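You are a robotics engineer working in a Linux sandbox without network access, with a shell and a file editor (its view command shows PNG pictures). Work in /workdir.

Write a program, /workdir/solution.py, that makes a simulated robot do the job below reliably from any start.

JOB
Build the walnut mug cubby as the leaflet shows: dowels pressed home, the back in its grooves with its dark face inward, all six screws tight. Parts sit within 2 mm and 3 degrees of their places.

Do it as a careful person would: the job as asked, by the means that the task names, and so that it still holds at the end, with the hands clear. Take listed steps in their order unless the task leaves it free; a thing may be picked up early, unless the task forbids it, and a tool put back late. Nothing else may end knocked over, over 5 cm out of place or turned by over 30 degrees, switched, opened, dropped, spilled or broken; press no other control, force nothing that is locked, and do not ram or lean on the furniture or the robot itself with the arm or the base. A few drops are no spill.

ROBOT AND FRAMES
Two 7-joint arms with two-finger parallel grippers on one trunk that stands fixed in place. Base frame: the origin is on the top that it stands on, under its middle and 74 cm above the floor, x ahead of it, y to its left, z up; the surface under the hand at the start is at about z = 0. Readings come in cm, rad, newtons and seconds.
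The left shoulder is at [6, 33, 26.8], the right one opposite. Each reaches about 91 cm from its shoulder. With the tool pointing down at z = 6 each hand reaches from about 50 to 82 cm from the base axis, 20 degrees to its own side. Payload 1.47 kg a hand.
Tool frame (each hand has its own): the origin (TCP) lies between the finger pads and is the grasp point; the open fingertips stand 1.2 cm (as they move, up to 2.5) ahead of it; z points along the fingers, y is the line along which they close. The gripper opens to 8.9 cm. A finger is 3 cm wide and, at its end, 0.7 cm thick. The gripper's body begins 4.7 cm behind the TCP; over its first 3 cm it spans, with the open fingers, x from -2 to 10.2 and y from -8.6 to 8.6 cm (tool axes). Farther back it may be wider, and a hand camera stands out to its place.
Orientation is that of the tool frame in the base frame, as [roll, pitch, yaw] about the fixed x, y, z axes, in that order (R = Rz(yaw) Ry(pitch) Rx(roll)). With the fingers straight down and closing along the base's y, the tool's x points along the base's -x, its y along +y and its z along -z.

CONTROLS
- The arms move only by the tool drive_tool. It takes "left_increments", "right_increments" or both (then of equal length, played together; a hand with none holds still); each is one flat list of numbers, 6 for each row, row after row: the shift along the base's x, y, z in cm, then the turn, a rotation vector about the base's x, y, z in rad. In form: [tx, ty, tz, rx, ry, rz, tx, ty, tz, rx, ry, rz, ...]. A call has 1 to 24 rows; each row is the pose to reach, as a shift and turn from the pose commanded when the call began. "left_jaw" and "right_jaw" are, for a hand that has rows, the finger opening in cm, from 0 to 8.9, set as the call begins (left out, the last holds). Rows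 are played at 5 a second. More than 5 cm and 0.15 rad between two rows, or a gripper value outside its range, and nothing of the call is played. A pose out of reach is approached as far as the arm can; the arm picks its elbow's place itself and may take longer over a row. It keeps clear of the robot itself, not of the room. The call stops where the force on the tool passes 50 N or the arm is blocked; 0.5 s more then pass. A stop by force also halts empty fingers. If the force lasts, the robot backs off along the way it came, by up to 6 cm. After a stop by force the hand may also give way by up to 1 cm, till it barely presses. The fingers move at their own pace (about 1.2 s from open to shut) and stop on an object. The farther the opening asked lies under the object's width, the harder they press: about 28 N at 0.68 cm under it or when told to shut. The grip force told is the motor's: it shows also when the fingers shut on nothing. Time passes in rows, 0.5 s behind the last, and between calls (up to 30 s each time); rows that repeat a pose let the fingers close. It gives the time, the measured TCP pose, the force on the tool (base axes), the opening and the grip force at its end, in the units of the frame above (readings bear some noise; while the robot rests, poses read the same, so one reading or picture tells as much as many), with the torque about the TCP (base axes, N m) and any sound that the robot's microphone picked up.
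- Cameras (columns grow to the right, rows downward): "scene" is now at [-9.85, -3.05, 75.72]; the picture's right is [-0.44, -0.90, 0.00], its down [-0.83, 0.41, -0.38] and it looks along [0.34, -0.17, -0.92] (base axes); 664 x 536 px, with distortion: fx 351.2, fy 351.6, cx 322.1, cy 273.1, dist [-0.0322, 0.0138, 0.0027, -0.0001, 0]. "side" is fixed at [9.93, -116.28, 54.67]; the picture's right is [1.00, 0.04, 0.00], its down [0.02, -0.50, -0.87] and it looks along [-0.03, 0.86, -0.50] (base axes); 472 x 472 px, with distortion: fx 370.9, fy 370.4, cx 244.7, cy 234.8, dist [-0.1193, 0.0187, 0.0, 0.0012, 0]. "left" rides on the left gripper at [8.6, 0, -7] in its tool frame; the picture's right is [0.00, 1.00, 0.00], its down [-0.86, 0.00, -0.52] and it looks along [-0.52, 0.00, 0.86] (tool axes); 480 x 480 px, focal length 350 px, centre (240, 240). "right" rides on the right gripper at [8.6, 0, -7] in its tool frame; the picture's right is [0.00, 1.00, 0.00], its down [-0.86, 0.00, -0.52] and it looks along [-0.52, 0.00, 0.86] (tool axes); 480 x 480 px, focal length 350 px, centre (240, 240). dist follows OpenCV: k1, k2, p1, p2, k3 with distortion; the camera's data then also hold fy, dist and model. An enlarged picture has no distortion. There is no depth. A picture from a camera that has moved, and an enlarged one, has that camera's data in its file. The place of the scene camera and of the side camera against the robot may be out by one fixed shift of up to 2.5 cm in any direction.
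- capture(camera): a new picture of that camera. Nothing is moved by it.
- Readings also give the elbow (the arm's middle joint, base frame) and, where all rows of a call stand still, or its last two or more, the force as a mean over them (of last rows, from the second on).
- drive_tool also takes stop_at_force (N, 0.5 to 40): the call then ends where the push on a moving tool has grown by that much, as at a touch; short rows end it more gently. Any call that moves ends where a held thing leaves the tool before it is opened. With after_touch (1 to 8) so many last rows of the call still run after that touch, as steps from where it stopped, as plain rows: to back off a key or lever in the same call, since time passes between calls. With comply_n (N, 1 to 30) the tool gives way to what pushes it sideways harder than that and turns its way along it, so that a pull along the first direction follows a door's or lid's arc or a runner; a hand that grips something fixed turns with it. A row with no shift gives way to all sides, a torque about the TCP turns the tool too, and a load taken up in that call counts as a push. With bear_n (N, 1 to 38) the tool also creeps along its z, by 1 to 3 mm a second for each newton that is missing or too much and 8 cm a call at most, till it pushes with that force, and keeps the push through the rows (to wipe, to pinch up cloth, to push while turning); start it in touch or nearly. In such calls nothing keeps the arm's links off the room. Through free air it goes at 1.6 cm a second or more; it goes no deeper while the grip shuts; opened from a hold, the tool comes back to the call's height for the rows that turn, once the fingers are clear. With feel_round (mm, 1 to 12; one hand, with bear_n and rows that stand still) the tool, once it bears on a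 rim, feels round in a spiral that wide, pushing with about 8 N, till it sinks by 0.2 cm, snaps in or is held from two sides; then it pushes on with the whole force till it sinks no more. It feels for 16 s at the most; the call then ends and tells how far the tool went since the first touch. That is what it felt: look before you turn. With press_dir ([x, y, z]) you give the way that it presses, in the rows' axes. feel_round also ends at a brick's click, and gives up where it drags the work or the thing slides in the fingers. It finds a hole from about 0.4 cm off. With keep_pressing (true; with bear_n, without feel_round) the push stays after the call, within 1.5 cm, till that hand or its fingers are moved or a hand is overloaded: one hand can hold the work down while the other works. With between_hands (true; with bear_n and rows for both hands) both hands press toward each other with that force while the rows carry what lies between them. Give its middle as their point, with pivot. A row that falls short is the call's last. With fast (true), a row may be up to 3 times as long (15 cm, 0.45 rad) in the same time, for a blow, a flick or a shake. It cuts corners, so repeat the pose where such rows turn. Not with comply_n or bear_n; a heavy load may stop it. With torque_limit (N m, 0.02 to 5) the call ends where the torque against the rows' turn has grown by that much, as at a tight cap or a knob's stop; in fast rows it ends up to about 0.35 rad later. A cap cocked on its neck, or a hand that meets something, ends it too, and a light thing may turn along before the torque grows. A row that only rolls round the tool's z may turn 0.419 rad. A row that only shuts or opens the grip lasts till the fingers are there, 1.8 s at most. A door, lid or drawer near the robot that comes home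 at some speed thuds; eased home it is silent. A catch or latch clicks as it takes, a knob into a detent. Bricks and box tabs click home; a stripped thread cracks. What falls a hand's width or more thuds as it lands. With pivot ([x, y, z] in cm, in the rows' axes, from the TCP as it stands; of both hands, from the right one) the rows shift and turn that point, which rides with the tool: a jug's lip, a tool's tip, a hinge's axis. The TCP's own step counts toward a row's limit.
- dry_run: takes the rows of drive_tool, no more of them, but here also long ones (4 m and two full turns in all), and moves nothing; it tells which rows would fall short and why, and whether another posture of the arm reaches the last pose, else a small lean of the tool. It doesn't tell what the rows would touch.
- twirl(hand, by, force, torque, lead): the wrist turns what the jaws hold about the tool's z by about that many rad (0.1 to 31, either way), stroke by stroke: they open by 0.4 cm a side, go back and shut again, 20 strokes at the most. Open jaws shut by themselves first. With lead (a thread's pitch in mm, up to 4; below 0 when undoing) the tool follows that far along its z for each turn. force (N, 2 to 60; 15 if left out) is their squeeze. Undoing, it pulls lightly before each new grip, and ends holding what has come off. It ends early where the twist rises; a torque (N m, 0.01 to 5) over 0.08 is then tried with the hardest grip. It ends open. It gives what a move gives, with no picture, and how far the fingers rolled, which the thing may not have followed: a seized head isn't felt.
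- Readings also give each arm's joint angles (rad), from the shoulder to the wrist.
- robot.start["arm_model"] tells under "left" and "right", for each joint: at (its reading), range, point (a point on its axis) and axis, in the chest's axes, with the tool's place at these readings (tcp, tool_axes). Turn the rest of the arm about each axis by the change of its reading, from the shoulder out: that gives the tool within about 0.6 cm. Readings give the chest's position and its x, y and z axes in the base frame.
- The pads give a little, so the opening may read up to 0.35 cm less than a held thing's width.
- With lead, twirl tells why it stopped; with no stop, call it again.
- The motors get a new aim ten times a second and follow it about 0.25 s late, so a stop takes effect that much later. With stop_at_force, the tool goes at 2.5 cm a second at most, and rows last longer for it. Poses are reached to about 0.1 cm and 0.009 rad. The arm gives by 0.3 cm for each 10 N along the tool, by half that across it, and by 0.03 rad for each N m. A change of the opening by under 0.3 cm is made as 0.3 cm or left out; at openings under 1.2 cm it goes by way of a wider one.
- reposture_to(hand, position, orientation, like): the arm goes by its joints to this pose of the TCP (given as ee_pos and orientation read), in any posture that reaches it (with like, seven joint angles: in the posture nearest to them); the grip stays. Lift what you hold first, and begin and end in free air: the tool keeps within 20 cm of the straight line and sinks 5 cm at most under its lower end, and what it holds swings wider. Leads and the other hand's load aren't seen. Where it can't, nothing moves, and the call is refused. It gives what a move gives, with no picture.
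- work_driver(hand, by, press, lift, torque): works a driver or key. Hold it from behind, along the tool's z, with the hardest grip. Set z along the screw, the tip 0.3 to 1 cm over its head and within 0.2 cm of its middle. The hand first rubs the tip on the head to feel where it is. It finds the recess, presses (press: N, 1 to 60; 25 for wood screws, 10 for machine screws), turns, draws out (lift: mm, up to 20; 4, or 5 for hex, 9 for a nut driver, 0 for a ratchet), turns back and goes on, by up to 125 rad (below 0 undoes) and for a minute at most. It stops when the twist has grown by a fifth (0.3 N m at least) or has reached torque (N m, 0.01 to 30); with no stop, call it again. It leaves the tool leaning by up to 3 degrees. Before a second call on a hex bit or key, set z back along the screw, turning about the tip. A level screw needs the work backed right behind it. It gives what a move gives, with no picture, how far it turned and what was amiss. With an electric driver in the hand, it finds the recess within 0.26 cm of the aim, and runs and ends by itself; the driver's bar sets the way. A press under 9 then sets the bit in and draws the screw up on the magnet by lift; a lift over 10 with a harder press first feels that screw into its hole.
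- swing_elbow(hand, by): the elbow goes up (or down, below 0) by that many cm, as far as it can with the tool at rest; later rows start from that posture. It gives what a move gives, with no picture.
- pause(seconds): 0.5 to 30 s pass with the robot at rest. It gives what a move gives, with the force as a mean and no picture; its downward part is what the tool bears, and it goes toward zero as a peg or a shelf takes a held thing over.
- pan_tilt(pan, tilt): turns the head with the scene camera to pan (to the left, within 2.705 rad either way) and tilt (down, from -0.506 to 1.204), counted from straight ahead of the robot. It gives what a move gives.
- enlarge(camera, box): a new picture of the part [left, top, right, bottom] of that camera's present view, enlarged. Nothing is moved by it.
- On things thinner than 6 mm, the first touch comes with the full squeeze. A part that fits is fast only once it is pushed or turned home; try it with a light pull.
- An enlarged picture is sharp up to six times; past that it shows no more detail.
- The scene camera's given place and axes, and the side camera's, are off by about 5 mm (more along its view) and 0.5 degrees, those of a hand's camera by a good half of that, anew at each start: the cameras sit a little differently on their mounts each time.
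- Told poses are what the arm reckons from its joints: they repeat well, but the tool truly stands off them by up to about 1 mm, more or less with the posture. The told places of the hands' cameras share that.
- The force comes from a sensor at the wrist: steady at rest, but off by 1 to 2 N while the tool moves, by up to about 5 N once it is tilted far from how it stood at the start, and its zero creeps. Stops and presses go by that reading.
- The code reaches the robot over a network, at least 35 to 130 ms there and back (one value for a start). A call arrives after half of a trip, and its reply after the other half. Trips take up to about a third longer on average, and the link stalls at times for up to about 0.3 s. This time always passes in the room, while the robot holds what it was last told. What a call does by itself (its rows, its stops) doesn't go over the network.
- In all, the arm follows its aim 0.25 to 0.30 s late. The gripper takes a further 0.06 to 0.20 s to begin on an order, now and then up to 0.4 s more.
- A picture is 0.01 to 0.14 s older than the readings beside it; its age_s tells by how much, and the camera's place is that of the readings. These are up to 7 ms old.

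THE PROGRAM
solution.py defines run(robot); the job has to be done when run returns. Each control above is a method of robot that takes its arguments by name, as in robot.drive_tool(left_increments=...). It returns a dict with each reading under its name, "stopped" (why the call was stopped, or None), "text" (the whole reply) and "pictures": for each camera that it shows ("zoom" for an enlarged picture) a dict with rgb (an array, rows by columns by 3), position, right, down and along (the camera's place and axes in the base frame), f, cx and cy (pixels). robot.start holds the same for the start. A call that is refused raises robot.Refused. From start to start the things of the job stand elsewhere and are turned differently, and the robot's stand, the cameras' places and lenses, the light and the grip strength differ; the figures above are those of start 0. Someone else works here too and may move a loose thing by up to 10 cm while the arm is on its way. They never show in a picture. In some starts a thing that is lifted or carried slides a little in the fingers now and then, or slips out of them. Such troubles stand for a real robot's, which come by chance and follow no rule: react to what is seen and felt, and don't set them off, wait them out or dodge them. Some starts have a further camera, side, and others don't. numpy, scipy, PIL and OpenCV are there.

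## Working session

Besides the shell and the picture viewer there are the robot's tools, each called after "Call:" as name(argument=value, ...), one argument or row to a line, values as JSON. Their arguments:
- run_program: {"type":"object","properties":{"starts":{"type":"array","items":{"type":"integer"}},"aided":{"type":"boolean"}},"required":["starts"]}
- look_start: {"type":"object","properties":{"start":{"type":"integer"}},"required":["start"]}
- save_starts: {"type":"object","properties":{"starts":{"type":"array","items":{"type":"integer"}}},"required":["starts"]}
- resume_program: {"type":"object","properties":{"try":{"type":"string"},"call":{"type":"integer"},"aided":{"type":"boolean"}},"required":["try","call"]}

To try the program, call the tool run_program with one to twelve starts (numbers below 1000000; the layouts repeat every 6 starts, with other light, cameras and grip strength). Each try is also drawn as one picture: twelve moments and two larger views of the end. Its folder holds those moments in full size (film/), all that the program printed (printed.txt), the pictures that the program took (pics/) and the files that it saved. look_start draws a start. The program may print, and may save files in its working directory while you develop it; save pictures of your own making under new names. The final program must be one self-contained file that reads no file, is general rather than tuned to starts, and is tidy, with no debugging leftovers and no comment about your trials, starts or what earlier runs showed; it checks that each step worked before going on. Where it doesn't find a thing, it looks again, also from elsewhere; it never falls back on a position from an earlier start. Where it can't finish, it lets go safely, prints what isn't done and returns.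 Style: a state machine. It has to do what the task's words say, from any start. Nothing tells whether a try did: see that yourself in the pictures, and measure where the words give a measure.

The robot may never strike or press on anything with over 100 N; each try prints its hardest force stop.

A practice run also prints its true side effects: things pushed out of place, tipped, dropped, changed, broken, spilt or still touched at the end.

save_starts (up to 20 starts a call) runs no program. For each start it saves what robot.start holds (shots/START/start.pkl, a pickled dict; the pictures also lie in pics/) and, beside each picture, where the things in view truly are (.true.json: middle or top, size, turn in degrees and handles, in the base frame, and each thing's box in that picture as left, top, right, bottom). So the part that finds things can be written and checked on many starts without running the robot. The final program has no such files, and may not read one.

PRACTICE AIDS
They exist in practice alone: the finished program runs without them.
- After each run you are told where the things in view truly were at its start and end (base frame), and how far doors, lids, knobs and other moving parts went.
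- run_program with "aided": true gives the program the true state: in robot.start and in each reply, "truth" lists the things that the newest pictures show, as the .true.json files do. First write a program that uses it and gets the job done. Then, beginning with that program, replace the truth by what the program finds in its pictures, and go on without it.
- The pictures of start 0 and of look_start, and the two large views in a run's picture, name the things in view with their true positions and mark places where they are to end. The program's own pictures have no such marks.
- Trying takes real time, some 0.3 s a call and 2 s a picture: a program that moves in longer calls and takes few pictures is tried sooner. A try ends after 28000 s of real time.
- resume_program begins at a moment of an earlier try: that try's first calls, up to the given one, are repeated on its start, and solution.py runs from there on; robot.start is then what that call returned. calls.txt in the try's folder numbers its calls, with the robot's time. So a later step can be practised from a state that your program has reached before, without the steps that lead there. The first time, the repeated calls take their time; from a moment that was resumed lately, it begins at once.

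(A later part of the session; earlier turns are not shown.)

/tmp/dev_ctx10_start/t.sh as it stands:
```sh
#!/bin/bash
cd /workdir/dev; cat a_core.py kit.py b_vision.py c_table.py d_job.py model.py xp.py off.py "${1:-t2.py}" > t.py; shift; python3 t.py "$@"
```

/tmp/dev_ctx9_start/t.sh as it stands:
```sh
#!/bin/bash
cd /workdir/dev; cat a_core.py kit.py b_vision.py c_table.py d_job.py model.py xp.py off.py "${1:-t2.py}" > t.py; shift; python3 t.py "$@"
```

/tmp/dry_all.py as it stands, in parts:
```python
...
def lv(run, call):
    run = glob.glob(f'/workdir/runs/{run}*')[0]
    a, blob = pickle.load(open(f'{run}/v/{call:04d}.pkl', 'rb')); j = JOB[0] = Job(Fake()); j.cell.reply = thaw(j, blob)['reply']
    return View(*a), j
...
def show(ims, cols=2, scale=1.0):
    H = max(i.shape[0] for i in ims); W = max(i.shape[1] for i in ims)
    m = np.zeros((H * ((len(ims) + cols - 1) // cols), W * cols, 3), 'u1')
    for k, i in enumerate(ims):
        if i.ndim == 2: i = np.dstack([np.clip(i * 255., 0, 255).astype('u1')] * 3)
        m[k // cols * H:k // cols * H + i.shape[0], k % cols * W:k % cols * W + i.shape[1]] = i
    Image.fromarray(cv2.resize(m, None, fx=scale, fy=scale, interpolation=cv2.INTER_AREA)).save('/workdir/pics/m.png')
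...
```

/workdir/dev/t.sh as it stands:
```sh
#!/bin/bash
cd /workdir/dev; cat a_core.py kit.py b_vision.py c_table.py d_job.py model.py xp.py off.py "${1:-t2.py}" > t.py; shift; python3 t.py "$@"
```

```bash
cd /workdir/runs/075_start84; grep -n "" log.txt | awk -F'[][ ]' '{print}' | sed -n '/\[26[0-9] /,$p' | cut -c1-220 | head -90; tail -22 calls.txt | cut -c1-200
```

```text
72:[260 447] second touch [ 0.002 -0.054  0.54 ]
73:[261 448] STATE press_upright left side [ 3.5 16.2  1.6] real 454
74:[267 456]    press [-2.8 -1.1 11.5] height 1.23 None
75:[268 458]    press [-3.4 -3.1 19.6] height 1.12 None
76:[269 459]    press [-3.9 -3.3 24.5] height 0.98 None
77:[270 460]    press [-3.7 -3.1 29.1] height 0.9 None
78:[271 464]    press [-0.9 -1.4 26.5] height 0.6 None
79:[272 465]    press [-3.2 -1.4 30.9] height 0.59 None
80:[273 470]    press [ 0.2 -0.2 30. ] height 0.39 None
81:[274 474]    press [-0.4 -1.1 32.1] height 0.22 None
82:[275 478]    press [-0.2 -0.3 31.4] height 0.08 None
83:[276 482]    press [-0.4 -1.1 33.1] height -0.03 None
84:[277 486]    press [ 0.   0.5 33.2] height -0.11 None
85:[278 491]    press [-0.5  0.3 34.7] height -0.13 None
86:[278 491] pressed -0.13 [-0.5  0.3 34.7] None
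87:[286 499] track cubby [-0.053  0.048  0.173] share 0.993 [1.    0.958] doubt [0.012 0.022 0.001]
88:[286 499] STATE fetch_dowel right side [ -4.8 -16.2   1.6] real 494
89:[297 515] track stand [-0.011  0.014 -0.131] share 0.974 [0.974] doubt [0.011 0.056 0.002]
90:[301 522] STATE set_dowel right side [ -4.8 -16.2   1.6] real 507
91:[305 529] track cubby [ 0.061 -0.017 -0.105] share 1 [1.    0.854] doubt [0.022 0.011 0.001]
92:[305 529] dowel slide 0.14 0.744
93:[307 533] sunk [0.02  0.028 0.23 ]
94:[308 550] felt [ 0.8   -0.232  1.06 ] None
95:[310 552] TROUBLE set_dowel the dowel doesn't find its hole None
96:[310 552] STATE set_dowel right side [ -4.8 -16.2   1.6] real 534
97:[313 554] track cubby [0.142 0.061 0.417] share 0.0301 [0.    0.062] doubt [0.347 0.107 0.021]
98:[314 554] SOUND None thud
99:[314 554] STOP drive_tool stopped in row 10 (right hand): the held thing left the tool; the commanded pose is now the measured one [ 0.  -0.1  0.2] [-0.3  0.1 -0.1]
100:[314 557] TROUBLE set_dowel what the right hand held has slipped out stopped in row 10 (right hand): the held thing left the tool; the commanded pose is now the measured one
101:[314 557] STATE trace_lost right side [ -4.8 -16.2   1.6] real 541
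102:[315 558] STATE give_up right side [ -4.8 -16.2   1.6] real 542
296 514.7 s pause
297 514.8 s capture
298 516.8 s drive_tool
299 518.2 s drive_tool
300 519.8 s drive_tool
301 521.8 s drive_tool
302 526.2 s drive_tool
303 528.3 s drive_tool
304 529.4 s pause
305 529.5 s capture
306 530.8 s drive_tool
307 532.9 s drive_tool
308 550.1 s drive_tool
309 551.1 s drive_tool
310 552.0 s drive_tool
311 553.0 s drive_tool
312 554.1 s pause
313 554.2 s capture
314 557.1 s drive_tool
315 558.1 s drive_tool
316 559.8 s drive_tool
317 561.4 s drive_tool
```

View /workdir/runs/075_start84/film.png

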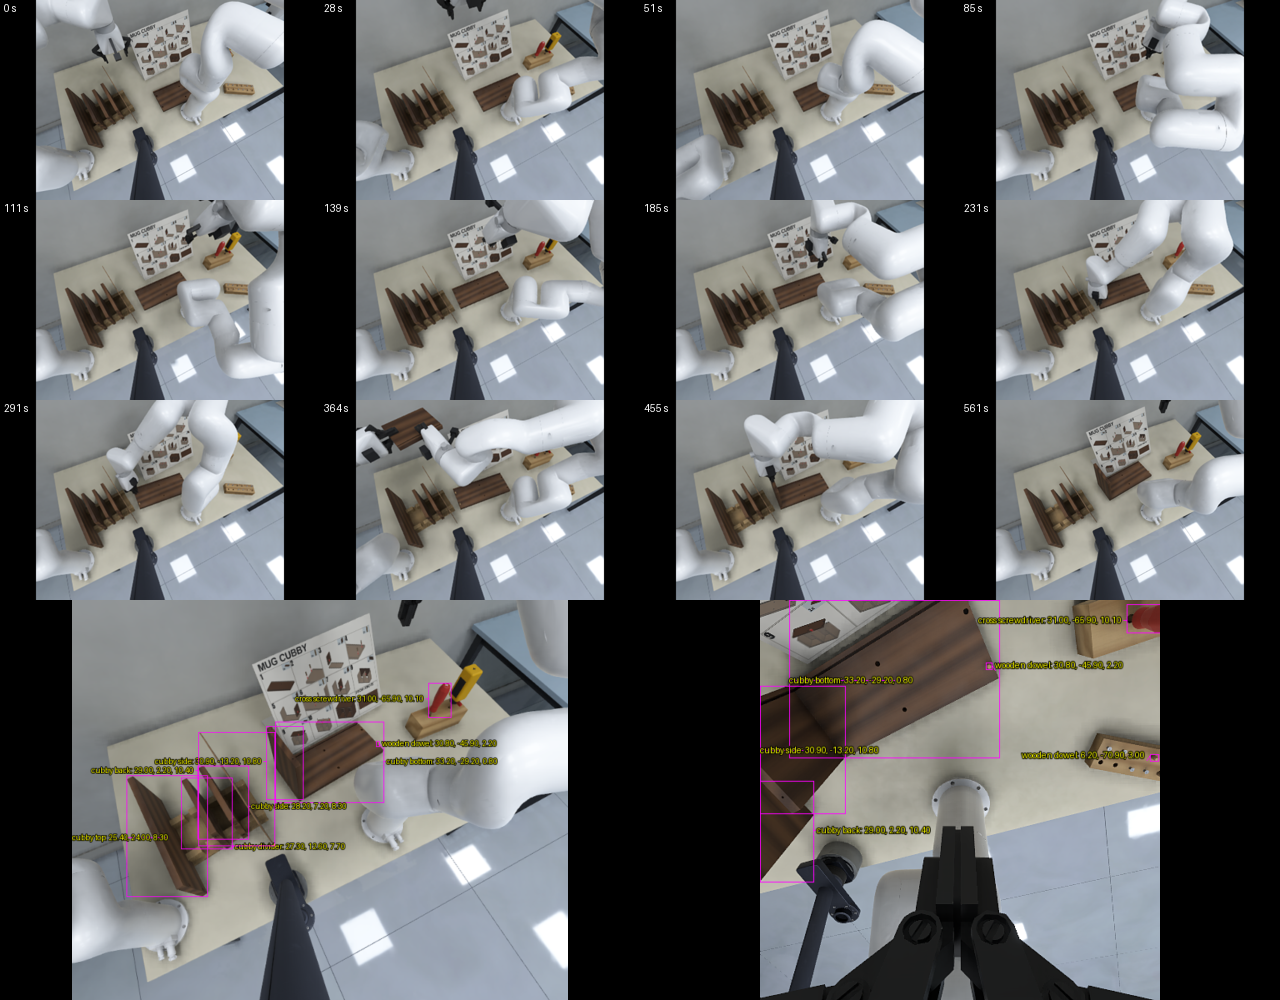

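View /workdir/runs/075_start61/film.png

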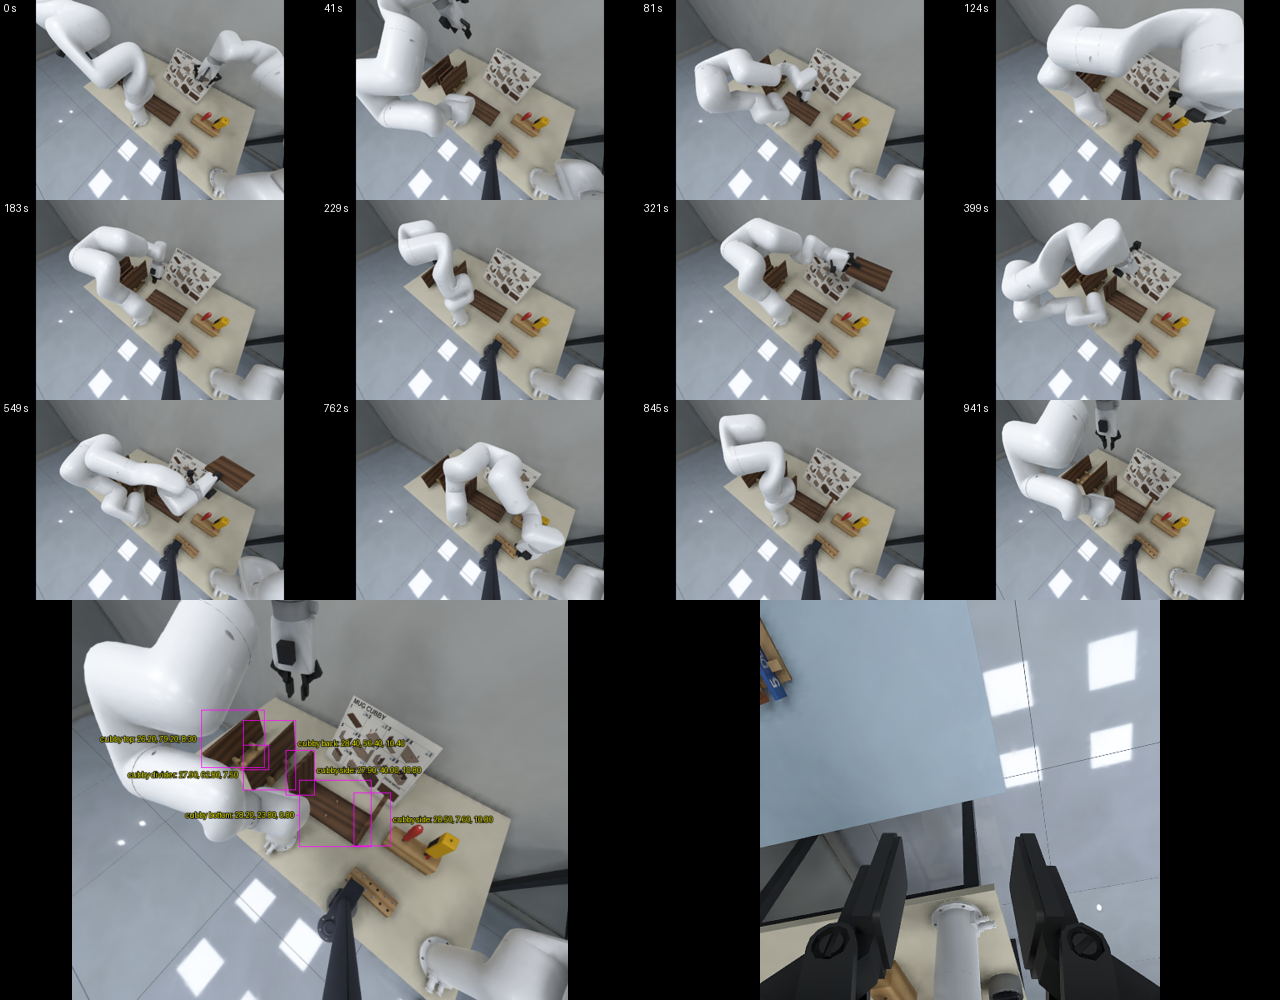

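```bash
cd /workdir/runs; for s in 76 82 83; do echo == $s; grep -B9 -A3 "passed its limit" 075_start$s/log.txt | cut -c1-130 | grep -v STATE; done; echo; grep -A16 "STATE fetch_board divider" 075_start61/log.txt | head -40 | cut -c1-200
```

```text
== 76
[174 275] sunk [-0.021 -0.008  0.24 ]
[175 275] STOP drive_tool stopped in row 10 (left hand): it sank and bears again, or is held from two sides; the commanded pose is
[175 279] felt [0.059 0.002 1.59 ] stopped in row 10 (left hand): it sank and bears again, or is held from two sides; the commande
[175 279] pushed [0.059 0.002 1.59 ]
[183 290]    press [-0.9  0.2  9.6] height 0.109 None
[184 290]    press [-2.  -0.1 19. ] height -0.151 None
[185 292]    press [-0.4 -1.7 23.8] height -0.201 None
[186 292]    press [ 0.2 -0.5 25.6] height -0.241 None
[187 292] STOP drive_tool stopped in row 1 (left hand): the force on the tool passed its limit at 50 N (the readings are from afte
[187 294]    press [-0.5  1.1  4.8] height -0.221 stopped in row 1 (left hand): the force on the tool passed its limit at 50 N (th
[187 294] pressed -0.221 [-0.5  1.1  4.8] stopped in row 1 (left hand): the force on the tool passed its limit at 50 N (the readin
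[196 305] track rack [0.141 0.197 0.383] share 0.909 [0.855] doubt [0.02  0.012 0.001]
[200 310] track rack [0.115 0.035 0.182] share 0.859 [0.693] doubt [0.012 0.009 0.001]
== 82
[293 500] dowel slide 0.04 0.685
[295 504] sunk [ 0.023 -0.101  0.41 ]
[296 507] pushed [ 0.023 -0.041  0.94 ]
[303 516]    press [-2.1  1.7 11.6] height 0.267 None
[304 517]    press [ 0.1  0.2 15.8] height 0.067 None
[305 518]    press [-1.5 -0.2 18.4] height -0.143 None
[306 519]    press [-0.2 -2.3 20.9] height -0.233 None
[307 520]    press [-2.7 -0.7 27. ] height -0.263 None
[308 520] STOP drive_tool stopped in row 1 (left hand): the force on the tool passed its limit at 50 N (the readings are from afte
[308 520]    press [-0.1  0.2  1.9] height -0.223 stopped in row 1 (left hand): the force on the tool passed its limit at 50 N (th
[308 520] pressed -0.223 [-0.1  0.2  1.9] stopped in row 1 (left hand): the force on the tool passed its limit at 50 N (the readin
[316 534] track rack [-0.097 -0.03  -0.027] share 0.9 [0.862] doubt [0.021 0.013 0.001]
[320 539] track rack [ 0.082  0.027 -0.098] share 0.883 [0.711] doubt [0.013 0.012 0.001]
--
[422 748] track cubby [ 0.06  -0.049 -0.128] share 1 [1. 1.] doubt [0.016 0.018 0.001]
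[422 748] dowel slide -0.06 1
[424 752] sunk [-0.111 -0.003  0.42 ]
[425 754] pushed [-0.061 -0.033  0.68 ]
[431 762]    press [-0.8  2.7 12.2] height 0.228 None
[432 763]    press [-3.5 -0.6 17.5] height -0.0223 None
[433 764]    press [-2.2  1.5 20.7] height -0.152 None
[434 765]    press [-0.9  2.8 24.5] height -0.202 None
[435 765] STOP drive_tool stopped in row 1 (left hand): the force on the tool passed its limit at 50 N (the readings are from afte
[435 766]    press [ 0.  -0.2  1.5] height -0.112 stopped in row 1 (left hand): the force on the tool passed its limit at 50 N (th
[435 766] pressed -0.112 [ 0.  -0.2  1.5] stopped in row 1 (left hand): the force on the tool passed its limit at 50 N (the readin
[442 778] track stand [-0.013  0.069  0.016] share 0.943 [0.693] doubt [0.028 0.02  0.004]
== 83
[315 539] pushed [0.079 0.001 0.82 ]
[323 548]    press [-1.3  0.4 11.3] height 0.29 None
[324 549]    press [-0.2 -0.2 14.6] height 0.1 None
[325 550]    press [-0.1  1.  18.8] height -0.0896 None
[326 551]    press [-0.7 -0.5 20.4] height -0.21 None
[327 552]    press [-2.  -2.4 23.6] height -0.26 None
[328 553]    press [ 0.4 -0.1 26.4] height -0.27 None
[328 553] pressed -0.27 [ 0.4 -0.1 26.4] None
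[329 553] STOP drive_tool stopped in row 1 (left hand): the force on the tool passed its limit at 50 N (the readings are from afte
[329 554] TROUBLE press_dowel the left hand was stopped: stopped in row 1 (left hand): the force on the tool passed its limit at 5
[332 556] track cubby [-0.127  0.154 -0.234] share 0.542 [0.497 0.5  ] doubt [0.017 0.018 0.002]
[336 562]    press [-0.5  2.  11.2] height -0.0796 None

[448 795] STATE fetch_board divider [3.5 0.  1.6] real 745
[456 806] track rack [-0.052 -0.044  0.026] share 0.841 [0.78] doubt [0.027 0.013 0.001]
[460 811] track rack [ 0.057  0.037 -0.026] share 0.659 [0.554] doubt [0.021 0.01  0.001]
[460 811] in rack divider 0 [-0.025  0.097 -0.024  0.009 -0.001 -0.   ] 0.746 [0.038 0.046 0.038 0.004 0.002 0.002]
[462 816] at board [ 0.022 -0.015 -0.057]
[463 817] STATE lift_board divider [3.5 0.  1.6] real 759
[465 819] STOP drive_tool stopped in row 5 (left hand): the held thing left the tool; the commanded pose is now the measured one [-0.5 -0.1  0.1] [ 0.3 -0.3 -0.6]
[465 821] TROUBLE lift_board what the left hand held has slipped out stopped in row 5 (left hand): the held thing left the tool; the commanded pose is now the measured one
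[465 821] STATE trace_lost divider [3.5 0.  1.6] real 761
[466 822] STATE fetch_board divider [3.5 0.  1.6] real 762
[469 825] track rack [-0.036 -0.057  0.05 ] share 0.723 [0.682] doubt [0.033 0.014 0.001]
[473 830] track rack [ 0.049  0.07  -0.003] share 0.441 [0.259] doubt [0.021 0.015 0.002]
[476 835] track rack [-0.026 -0.01  -0.007] share 0.546 [0.504] doubt [0.046 0.028 0.002]
[479 838] track rack [0.051 0.088 0.   ] share 0.377 [0.256] doubt [0.02  0.02  0.002]
[482 842] track rack [-0.04   0.011 -0.046] share 0.561 [0.485] doubt [0.048 0.028 0.002]
[485 845] track rack [ 0.092  0.052 -0.058] share 0.428 [0.282] doubt [0.019 0.016 0.002]
[485 845] in rack divider 0 [-0.01   0.308  0.002  0.035 -0.     0.012] 0.391 [0.03  0.064 0.05  0.005 0.002 0.005]
[485 845] in rack divider 1.5 [ 0.    -0.015 -0.     0.007 -0.     0.002] 0.113 [0.5   0.139 0.05  0.011 0.002 0.005]
[485 845] in rack divider -1.5 [ 0.704  0.095 -0.     0.017  0.     0.014] 0.138 [0.11  0.108 0.05  0.009 0.002 0.007]
[485 845] in rack divider 3 [ 0.    -0.015  0.     0.007 -0.     0.002] 0.125 [0.5   0.139 0.05  0.011 0.002 0.006]
[485 845] in rack divider -3 [-0.599 -0.021  0.008  0.008 -0.    -0.   ] 0.176 [0.087 0.138 0.05  0.012 0.002 0.015]
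[485 845] TROUBLE fetch_board the divider isn't seen in the rack None
[485 845] STATE fetch_board divider [3.5 0.  1.6] real 781
[488 849] track rack [-0.099 -0.044  0.059] share 0.555 [0.513] doubt [0.046 0.027 0.002]
[492 853] track rack [ 0.081  0.056 -0.009] share 0.395 [0.257] doubt [0.018 0.016 0.002]
[495 857] track rack [ 0.009 -0.009  0.064] share 0.571 [0.538] doubt [0.048 0.027 0.002]
[498 860] track rack [ 0.097  0.036 -0.067] share 0.399 [0.257] doubt [0.023 0.017 0.002]
[501 864] track rack [ 0.035 -0.005 -0.023] share 0.555 [0.496] doubt [0.046 0.029 0.002]
[504 868] track rack [ 0.081  0.045 -0.06 ] share 0.397 [0.263] doubt [0.019 0.017 0.002]
[504 868] in rack divider 0 [ 0.297 -0.063  0.     0.005  0.001 -0.003] 0.167 [0.032 0.119 0.05  0.01  0.002 0.005]
[504 868] in rack divider 1.5 [-0.21  -0.015  0.002  0.008 -0.     0.003] 0.129 [0.111 0.139 0.05  0.011 0.002 0.006]
[504 868] in rack divider -1.5 [ 0.728  0.152  0.     0.021 -0.     0.018] 0.111 [0.321 0.116 0.05  0.01  0.002 0.012]
[504 868] in rack divider 3 [ 0.    -0.015 -0.     0.007 -0.     0.003] 0.146 [0.5   0.139 0.05  0.011 0.002 0.006]
[504 868] in rack divider -3 [-0.619 -0.02   0.008  0.008 -0.     0.   ] 0.176 [0.088 0.138 0.05  0.012 0.002 0.015]
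[504 868] TROUBLE fetch_board the divider isn't seen in the rack None
[504 868] STATE fetch_board divider [3.5 0.  1.6] real 799
[507 872] track rack [-0.117 -0.061  0.031] share 0.576 [0.517] doubt [0.045 0.028 0.002]
[511 877] track rack [0.213 0.17  0.569] share 0.415 [0.227] doubt [0.029 0.03  0.002]
[514 880] track rack [ 0.026  0.045 -0.016] share 0.571 [0.5] doubt [0.046 0.027 0.002]
[517 884] track rack [0.089 0.041 0.014] share 0.399 [0.286] doubt [0.019 0.015 0.002]
```

```bash
cd /workdir/dev; grep -n "class Hand" a_core.py; sed -n '/^class Hand/,/^class Cell/p' a_core.py | sed -n '1,400p' | grep -n "" | sed -n '60,260p' | cut -d: -f2-
```

```text
262:class Hand:
        gap = (moving[..., 2] - moving_radii).min(1)
        for T, half in self.cell.obstacles():
            gap = np.minimum(gap, (box_distance(moving, T, half) - moving_radii + slack).min(1))
        other, other_radii = self.other.outline(self.other.q)
        count = arm.column if alone else body if touching else len(other_radii)
        gap = np.minimum(gap, ball_gap(moving, moving_radii, other[:, :count], other_radii[:count]))
        root = slice(0, arm.root)
        gap = np.minimum(gap, ball_gap(points[:, arm.outer:], radii[arm.outer:], points[:, root], radii[root]) + 1)
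        if len(radii) > body:
            fore = slice(arm.root, arm.outer + 2)
            gap = np.minimum(gap, ball_gap(points[:, body:], radii[body:], points[:, fore], radii[fore]))
        return gap

    def strain(self, Q):
        """For each posture, how hard the load's weight turns it between the pads, against what they hold safely."""
        if not self.held:
            return np.zeros(len(Q))
        (T, half), down = self.held, -(self.arm.links(Q)[0][:, -1] @ self.arm.tool[:3, :3])[:, 2]
        return np.abs(np.cross(T[:3, 3], down)[:, 1]) * np.prod(half) / min(half) / 400

    def rate(self, poses, alone=False):
        """The best posture for the first pose from which straight moves reach the others, and its cost."""
        arm = self.arm
        Q = arm.postures(poses[0])
        if not len(Q):
            return None, np.inf
        cost = 2.5 * np.abs(Q[:, 2]) + 0.1 * np.abs(Q - self.q).sum(1) + 2 * np.maximum(np.abs(Q[:, 1]) - 1.2, 0)
        gap, room, now = self.clearance(Q, alone=alone), arm.room(Q), Q
        cost[gap < 0.2] = np.inf
        for A, B in zip(poses, poses[1:]):
            for T in between(A, B, 4.0, 0.2):
                now, good = arm.solve(T, now, 6)
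                near = self.clearance(now, True, alone)
                cost[~good | (near < -0.3)] = np.inf
                gap, room = np.minimum(gap, near + 1), np.minimum(room, arm.room(now))
        cost += 0.5 * np.maximum(2.5 - gap, 0) + 8 * np.maximum(0.25 - room, 0)
        best = int(np.argmin(cost))
        return Q[best], cost[best]

    def choose(self, options, good_enough=0.9, alone=False):
        """The index of the best of some pose sequences; earlier ones are preferred."""
        costs = []
        for poses in options:
            costs.append(self.rate(poses, alone)[1] + 0.1 * len(costs))
            if costs[-1] < good_enough:
                break
        if not np.isfinite(min(costs)):
            raise Trouble(f"the {self.name} hand can't reach its place")
        return int(np.argmin(costs))

    def path(self, goal, margins):
        """Postures from the present one to the goal with free straight ways between them."""
        start, arm = self.q, self.arm
        ends = np.array([start, goal])
        end_gaps, most_strain = self.clearance(ends), max(1, *self.strain(ends) + 0.15)

        def free(a, b, margin):
            Q = np.linspace(a, b, int(np.abs(b - a).max() / 0.04) + 2)
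            if self.strain(Q).max() > most_strain:
                return False
            from_ends = np.abs(Q[:, None] - ends).max(2)
            need = np.minimum(margin, (end_gaps - 0.15 + 6 * np.maximum(from_ends - 0.05, 0)).min(1))
            return all((self.clearance(Q[k::3]) >= need[k::3]).all() for k in range(min(3, len(Q))))

        def raised(q, height):
            T = arm.forward(q)
            if T[2, 3] > height - 2:
                return []
            Q, good = arm.solve(shifted(T, (height - T[2, 3]) * Z), [q], 25)
            return [Q[0]] if good[0] and Q[0, 5] > 0.2 else []

        for margin in margins:
            for height in (0, 16, 28, 38, 50):
                way = [start, *raised(start, height), *raised(goal, height), goal]
                if all(free(a, b, margin) for a, b in zip(way, way[1:])):
                    if len(way) > 2 and free(way[0], way[2], margin):
                        del way[1]
                    return way
        return self.wander(start, goal, lambda a, b: free(a, b, 2.5))

    def wander(self, start, goal, free):
        """Grows a tree of postures from either end until they meet, and shortens the way through them."""
        trees = [[(start, None)], [(goal, None)]]
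        for k in range(700):
            spread = (0.3 + k / 400) * np.array([1, .7, .1, 1, .6, .6, .8])
            sample = start + self.rng.random() * (goal - start) + self.rng.normal(size=7) * spread
            sample, tips = np.clip(sample, self.arm.low + 0.1, self.arm.high - 0.1), []
            sample[5] = max(sample[5], 0.4)
            for tree in trees:
                node = min(tree, key=lambda n: np.linalg.norm(n[0] - sample))
                reach = np.linalg.norm(sample - node[0])
                if free(node[0], sample):
                    tree.append((sample, node))
                    tips.append(tree[-1])
                elif reach > 0.35 and free(node[0], part := node[0] + (sample - node[0]) * 0.35 / reach):
                    tree.append((part, node))
            if len(tips) == 2:
                break
        else:
            raise Trouble(f"the {self.name} hand finds no free way")
        halves = [[], []]
        for half, node in zip(halves, tips):
            while node is not None:
                half.append(node[0])
                node = node[1]
        way = halves[0][::-1] + halves[1][1:]
        for _ in range(40):
            i = self.rng.integers(1, len(way) - 1)
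            middle = way[i] + self.rng.uniform(0.2, 0.6) * ((way[i - 1] + way[i + 1]) / 2 - way[i])
            if len(way) > 3 and free(way[i - 1], way[i + 1]):
                del way[i]
            elif free(way[i - 1], middle) and free(middle, way[i + 1]):
                way[i] = middle
        return way

    # moving

    def travel(self, T, *then):
        """Goes through free air to T, in a posture from which straight moves reach the further poses."""
        goal, cost = self.rate([T, *then])
        if not np.isfinite(cost):
            raise Trouble(f"the {self.name} hand can't reach its place")
        self.take_posture(goal)
        return goal

    def take_posture(self, goal):
        for margins in ((4.0, 2.5), (4.0, 2.5), (7.0, 5.0, 2.5), (9.0, 6.0, 2.5)):
            way = self.path(np.array(goal), margins)
            if all(self.sweep(q) for q in way[1:]):
                return
        raise Trouble(f"the {self.name} hand doesn't get to its place")

    def sweep(self, goal):
        """Leads the tool along the way on which all joints turn evenly to this posture.

        The arm lets its elbow drift as it goes, so the elbow is set right wherever that comes to much."""
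        pace, swing = (3.0, 0.11) if len(self.load) else (4.5, 0.14)
        poses = [self.arm.forward(q) for q in np.linspace(self.q, goal, 31)]
        steps = np.array([difference(A, B) for A, B in zip(poses, poses[1:])])
        effort = np.maximum(np.linalg.norm(steps[:, :3], axis=1) / pace, np.linalg.norm(steps[:, 3:], axis=1) / swing)
        effort = np.r_[0, np.cumsum(effort + 1e-6)]
        marks = np.interp(np.linspace(0, effort[-1], int(1.05 * effort[-1]) + 2)[1:], effort, np.linspace(0, 1, 31))
        rows, drifted = [], self.q
        for k, q in enumerate(self.q + np.outer(marks, goal - self.q), 1):
            rows.append(self.arm.forward(q))
            drifted = self.arm.solve(rows[-1], [drifted], 3)[0][0]
            if k == len(marks) or self.stray(drifted, q) > 1:
                stopped = self.follow(rows, 4.9, 0.149)
                if stopped and "force" in stopped:
                    raise Trouble(f"the {self.name} hand met something on its way")
                if not stopped and self.stray(self.q, q) > (1 if k == len(marks) else 0.7):
                    self.reposture(q)
                if stopped or self.stray(self.q, q) > 1.3:
                    return False
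                rows, drifted = [], self.q
        return True

    def stray(self, q, planned):
        """How far a posture is from the planned one with the same pose of the tool, against what does no harm."""
        (here, there), (gap, planned_gap) = self.outline([q, planned])[0], self.clearance([q, planned])
        return max(np.linalg.norm(here - there, axis=1).max() / 8, np.abs(q - planned)[3:].max() / 0.6,
                   (planned_gap - gap) / max(planned_gap - 1.5, 1.5))

    def reposture(self, q):
        T = self.arm.forward(q)
        try:
            self.cell.call("reposture_to", hand=self.name, position=floats(T[:3, 3]), orientation=to_angles(T),
                           like=floats(q))
            self.aim = self.T
        except self.cell.robot.Refused:
            pass

    def drive(self, poses, **options):
        """One call of drive_tool through these poses; gives the reason why it fell short, or None."""
        options[f"{self.name}_increments"] = floats([difference(self.aim, T) for T in poses])
        stopped = self.cell.call("drive_tool", **options)["stopped"]
        off, free = difference(self.T, poses[-1]), "bear_n" not in options and np.linalg.norm(self.force) < 15
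        if not stopped and free and (np.linalg.norm(off[:3]) > 1.5 or np.linalg.norm(off[3:]) > 0.1):
            stopped = "out of reach"
        self.aim = self.T if stopped or "bear_n" in options else poses[-1]
        return stopped

    def follow(self, poses, pace=3.0, swing=0.1, **options):
        """Goes straight from pose to pose, at most `pace` cm and `swing` rad a row."""
        rows = [T for A, B in zip([self.aim, *poses], poses) for T in between(A, B, pace, swing)]
        for batch in np.array_split(rows, (len(rows) + 23) // 24):
            stopped = self.drive(batch, **options)
            if stopped:
                return stopped
        return None

    def line(self, T, pace=3.0, swing=0.1):
        """Goes straight to T through free air and makes up for what it falls short."""
        stopped = self.follow([T], pace, swing)
        for _ in range(2):
            off = difference(self.T, T)
            if stopped or (np.linalg.norm(off[:3]) < 0.13 and np.linalg.norm(off[3:]) < 0.012):
                break
            self.aim = self.T
            stopped = self.follow([T], pace, swing)
        if stopped:
```

```bash
cd /workdir/dev; cat off.py; ls ../runs/075_start61/pics | tail -22
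```

```text
import glob, sys
class Fake:
    class Refused(Exception): pass
    def __init__(s, n=1): s.start = pickle.load(open(f'/workdir/shots/{n}/start.pkl', 'rb'))
def log(*a): print(' '.join(fmt(v) for v in a))
def lv(run, call):
    run = glob.glob(f'/workdir/runs/{run}*')[0]
    a, blob = pickle.load(open(f'{run}/v/{call:04d}.pkl', 'rb')); j = JOB[0] = Job(Fake()); j.cell.reply = thaw(j, blob)['reply']
    return View(*a), j
def ls(run): return [int(f[-8:-4]) for f in sorted(glob.glob(glob.glob(f'/workdir/runs/{run}*')[0] + '/v/*.pkl'))]
def big(v, S=2): return cv2.resize(np.asarray(v.picture['rgb']), None, fx=S, fy=S, interpolation=cv2.INTER_CUBIC)
def draw(sightings, numbers, S=2):
    ims = {}
    for s in sightings:
        im = ims.setdefault(id(s.view), big(s.view, S))
        ok = np.abs(s.misfit(numbers)) < np.maximum(.05, .8 * s.scale)
        for p, o in zip(s.view.pixels(s.in_camera(numbers, s.points)), ok):
            cv2.circle(im, tuple(int(v) for v in p * S), 1, (0, 255, 0) if o else (255, 0, 0), -1)
    return list(ims.values())
def wire(im, v, boxes, S=2, col=(0, 255, 255)):
    for T, half in boxes:
        P = v.project(corners(T, half)) * S
        for i in range(8):
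            for b in (1, 2, 4):
                if not i & b: cv2.line(im, tuple(int(x * 8 - 4) for x in P[i]), tuple(int(x * 8 - 4) for x in P[i | b]), col, 1, cv2.LINE_AA, 3)
    return im
def show(ims, cols=2, scale=1.0):
    H = max(i.shape[0] for i in ims); W = max(i.shape[1] for i in ims)
    m = np.zeros((H * ((len(ims) + cols - 1) // cols), W * cols, 3), 'u1')
    for k, i in enumerate(ims):
        if i.ndim == 2: i = np.dstack([np.clip(i * 255., 0, 255).astype('u1')] * 3)
        m[k // cols * H:k // cols * H + i.shape[0], k % cols * W:k % cols * W + i.shape[1]] = i
    Image.fromarray(cv2.resize(m, None, fx=scale, fy=scale, interpolation=cv2.INTER_AREA)).save('/workdir/pics/m.png')
LAY = {0: dict(rack=(27,12.8,8.4), block=(31,-70,0), stand=(5.6,-68.9,-29), leaflet=(50.6,-36.3,7)),
 1: dict(rack=(27.3,68.3,5), block=(31,-10,0), stand=(9.95,-5.6,-5), leaflet=(58.1,22.5,-9)),
 2: dict(rack=(20,67,10), block=(31,-15,0), stand=(10.4,-15.2,37), leaflet=(51.7,23.5,9)),
 3: dict(rack=(28.4,66.5,9), block=(31,-10,0), stand=(12.1,.2,23), leaflet=(48.5,24.2,9)),
 4: dict(rack=(22.5,65.6,8), block=(31,-10,0), stand=(11.2,-6,-14), leaflet=(57.5,38.6,-3)),
 5: dict(rack=(25.6,68.7,17), block=(31,-10,0), stand=(14.2,-10.1,8), leaflet=(54.7,22.4,-16))}
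def put(h, T=None, q=None):
    if q is None: q = h.rate([T])[0]
    T = h.arm.forward(q); r = h.cell.reply; n = h.name
    r[n + '_ee_pos'] = list(T[:3, 3]); r[n + '_orientation'] = to_angles(T); r[n + '_joint angles'] = list(q); h.aim = T
def layout(k, built=('bottom', 'left side', 'right side', 'divider', 'back')):
    j = JOB[0] = Job(Fake(k)); j.cell.reply = dict(j.cell.reply); L = LAY[k]
    j.main, j.far = j.cell.hands[::-1] if k == 0 else j.cell.hands
    j.built = list(built); j.racked = [p for p in SLOT if p not in built]
    for t, (x, y, a) in L.items(): j.note(t, flat(x, y, rad(a)))
    j.note('driver', j.place['block'] @ pose((0, -4.2, 0)))
    j.note('cubby', j.building_site())
    for h in j.cell.hands:
        j.cell.reply[h.name + '_opening'] = 3.0
        q = h.arm.postures(aimed(h.base + (-12, 41 * h.side, 47), -Z, (-12, 41 * h.side, 0))); put(h, q=q[np.argmin(np.abs(q[:, 2]) + .1 * np.abs(q[:, 6]))])
    return j
def lst(run, name, k=0):
    f = sorted(glob.glob(glob.glob(f'/workdir/runs/{run}*')[0] + f'/s/*{name}*.pkl'))[k]
    j = JOB[0] = Job(Fake()); j.cell.reply = thaw(j, open(f, 'rb').read())['reply']; return j
574_left.json
574_left.png
577_left.json
577_left.png
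581_left.json
581_left.png
584_left.json
584_left.png
587_left.json
587_left.png
590_left.json
590_left.png
594_left.json
594_left.png
597_left.json
597_left.png
600_left.json
600_left.png
603_left.json
603_left.png
606_left.json
606_left.png
```

```bash
cd /workdir/dev; sed -n '/    def line(self, T/,$p' a_core.py; sed -n '/^class Hand/,/def clearance/p' a_core.py
```

```text
    def line(self, T, pace=3.0, swing=0.1):
        """Goes straight to T through free air and makes up for what it falls short."""
        stopped = self.follow([T], pace, swing)
        for _ in range(2):
            off = difference(self.T, T)
            if stopped or (np.linalg.norm(off[:3]) < 0.13 and np.linalg.norm(off[3:]) < 0.012):
                break
            self.aim = self.T
            stopped = self.follow([T], pace, swing)
        if stopped:
            raise Trouble(f"the {self.name} hand was stopped: {stopped}")

    def touch(self, T, force, pace=0.5):
        """Goes straight toward T; tells whether something stopped it before."""
        return bool(self.follow([T], pace, 0.03, stop_at_force=force))

    def wiggle(self, T, sway):
        """Goes slowly to T while swaying to and fro."""
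        step = difference(self.aim, T)
        self.drive([shifted(moved(self.aim, step * k / 24), np.sin(k * np.pi / 3) * sway) for k in range(1, 25)])

    def bear(self, force, direction, seconds=2.0, **options):
        return self.drive([self.aim] * min(24, int(5 * seconds)), bear_n=force, press_dir=floats(direction), **options)

    def weigh(self):
        """The upward force on the tool at rest."""
        self.cell.call("pause", seconds=1.0)
        return self.force[2]

    def jaw(self, opening):
        self.drive([self.aim], **{f"{self.name}_jaw": float(opening)})

    def grasp(self, width):
        """Shuts the fingers; tells whether they hold something of this width."""
        self.jaw(0)
        return max(width - 0.36, 0.4 * width) < self.opening < width + 0.2

    def release(self, opening):
        self.carry()
        self.jaw(opening)

    def rise(self, by, pace=3.0):
        self.line(shifted(self.aim, by * Z), pace)

    def look(self, points=None, border=1.5):
        """A picture of this hand's camera; with points, of the part that holds them, enlarged."""
        self.cell.call("pause", seconds=0.5)
        if points is not None:
            in_camera = apply(inverse(self.T @ MOUNT), np.reshape(points, (-1, 3)))
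            depth = np.maximum(in_camera[:, 2:], 1)
            pixels, reach = FRAME / 2 + FOCAL * in_camera[:, :2] / depth, FOCAL * border / depth
            low, high = np.clip([(pixels - reach).min(0), (pixels + reach).max(0)], 0, FRAME)
            size = max((high - low).max(), FRAME / 6)
            if size < 0.8 * FRAME:
                corner = np.clip((low + high - size) / 2, 0, FRAME - size)
                box = [int(v) for v in (*corner, *(corner + size))]
                return self.view(self.cell.call("enlarge", camera=self.name, box=box)["pictures"]["zoom"])
        return self.view(self.cell.call("capture", camera=self.name)["pictures"][self.name])

    def view(self, picture):
        return View(picture, self.camera_error, self.table_colour, self.opening)

    def tool_in(self, view):
        """This hand's pose when a picture was just taken; its own camera tells that most exactly."""
        return view.tool if np.linalg.norm((view.tool - self.T)[:3, 3]) < 1 else self.T


class Cell:
    """The robot with both hands, and the boxes that they must keep clear of."""

    def __init__(self, robot):
        self.robot, self.reply = robot, robot.start
        self.arm_model = robot.start["arm_model"]
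        self.boxes = {"mast": MAST, "wall": WALL}
        self.hands = [Hand(self, "left"), Hand(self, "right")]

    def call(self, name, **arguments):
        reply = getattr(self.robot, name)(**arguments)
        if "left_ee_pos" in reply:
            self.reply = reply
        for hand in self.hands:
            if hand.held and hand.opening < 0.8 * min(hand.held[1]):
                lost, hand.aim = Lost(hand), hand.T
                hand.carry()
                raise lost
        return reply

    def obstacles(self):
        return [(T, np.array(half)) for boxes in self.boxes.values() for T, half in boxes]

class Hand:
    """One arm with its gripper and camera: it plans its ways and makes the robot's calls."""

    def __init__(self, cell, name):
        start = cell.robot.start
        chest = pose(start["chest position"], nearest_rotation(np.array(start["chest axes"]).T))
        self.cell, self.name = cell, name
        self.arm = Arm(cell.arm_model[name], chest)
        self.base = self.arm.shoulder * (1, 1, 0)
        self.side = np.sign(self.base[1])
        self.held, self.load = None, np.zeros((0, 4))
        self.camera_error, self.table_colour = np.eye(4), np.ones(3)
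        self.rng = np.random.default_rng(1)
        self.aim = self.T

    def reading(self, key):
        return np.array(self.cell.reply[f"{self.name}_{key}"], float)

    @property
    def T(self):
        return from_angles(self.reading("ee_pos"), self.reading("orientation"))

    @property
    def q(self):
        return self.reading("joint angles")

    @property
    def opening(self):
        return float(self.reading("opening"))

    @property
    def force(self):
        return self.reading("wrist_force")

    @property
    def other(self):
        return next(hand for hand in self.cell.hands if hand is not self)

    def carry(self, T=None, half=None):
        """Notes the box, in the tool frame, that the hand holds; without one, that it holds nothing."""
        self.held, self.load = (None, np.zeros((0, 4))) if T is None else ((T, half), box_balls(T, half))

    def outline(self, Q):
        return self.arm.balls(Q, np.r_[hand_balls(self.opening), self.load])

    # planning

    def clearance(self, Q, touching=False, alone=False):
```

```bash
cd /workdir/dev; cat > t2.py <<'E'
ims=[lv('075_start61',c)[0].picture['rgb'] for c in (460,469,473,485)]
show([np.asarray(i) for i in ims],2,1.0)
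E
./t.sh t2.py; sed -n 462,470p ../runs/075_start61/calls.txt
```

```text
462 815.9 s drive_tool
463 817.3 s drive_tool
464 819.4 s drive_tool
465 820.9 s drive_tool
466 821.9 s drive_tool
467 823.8 s drive_tool
468 824.9 s pause
469 825.0 s capture
470 826.7 s drive_tool
```

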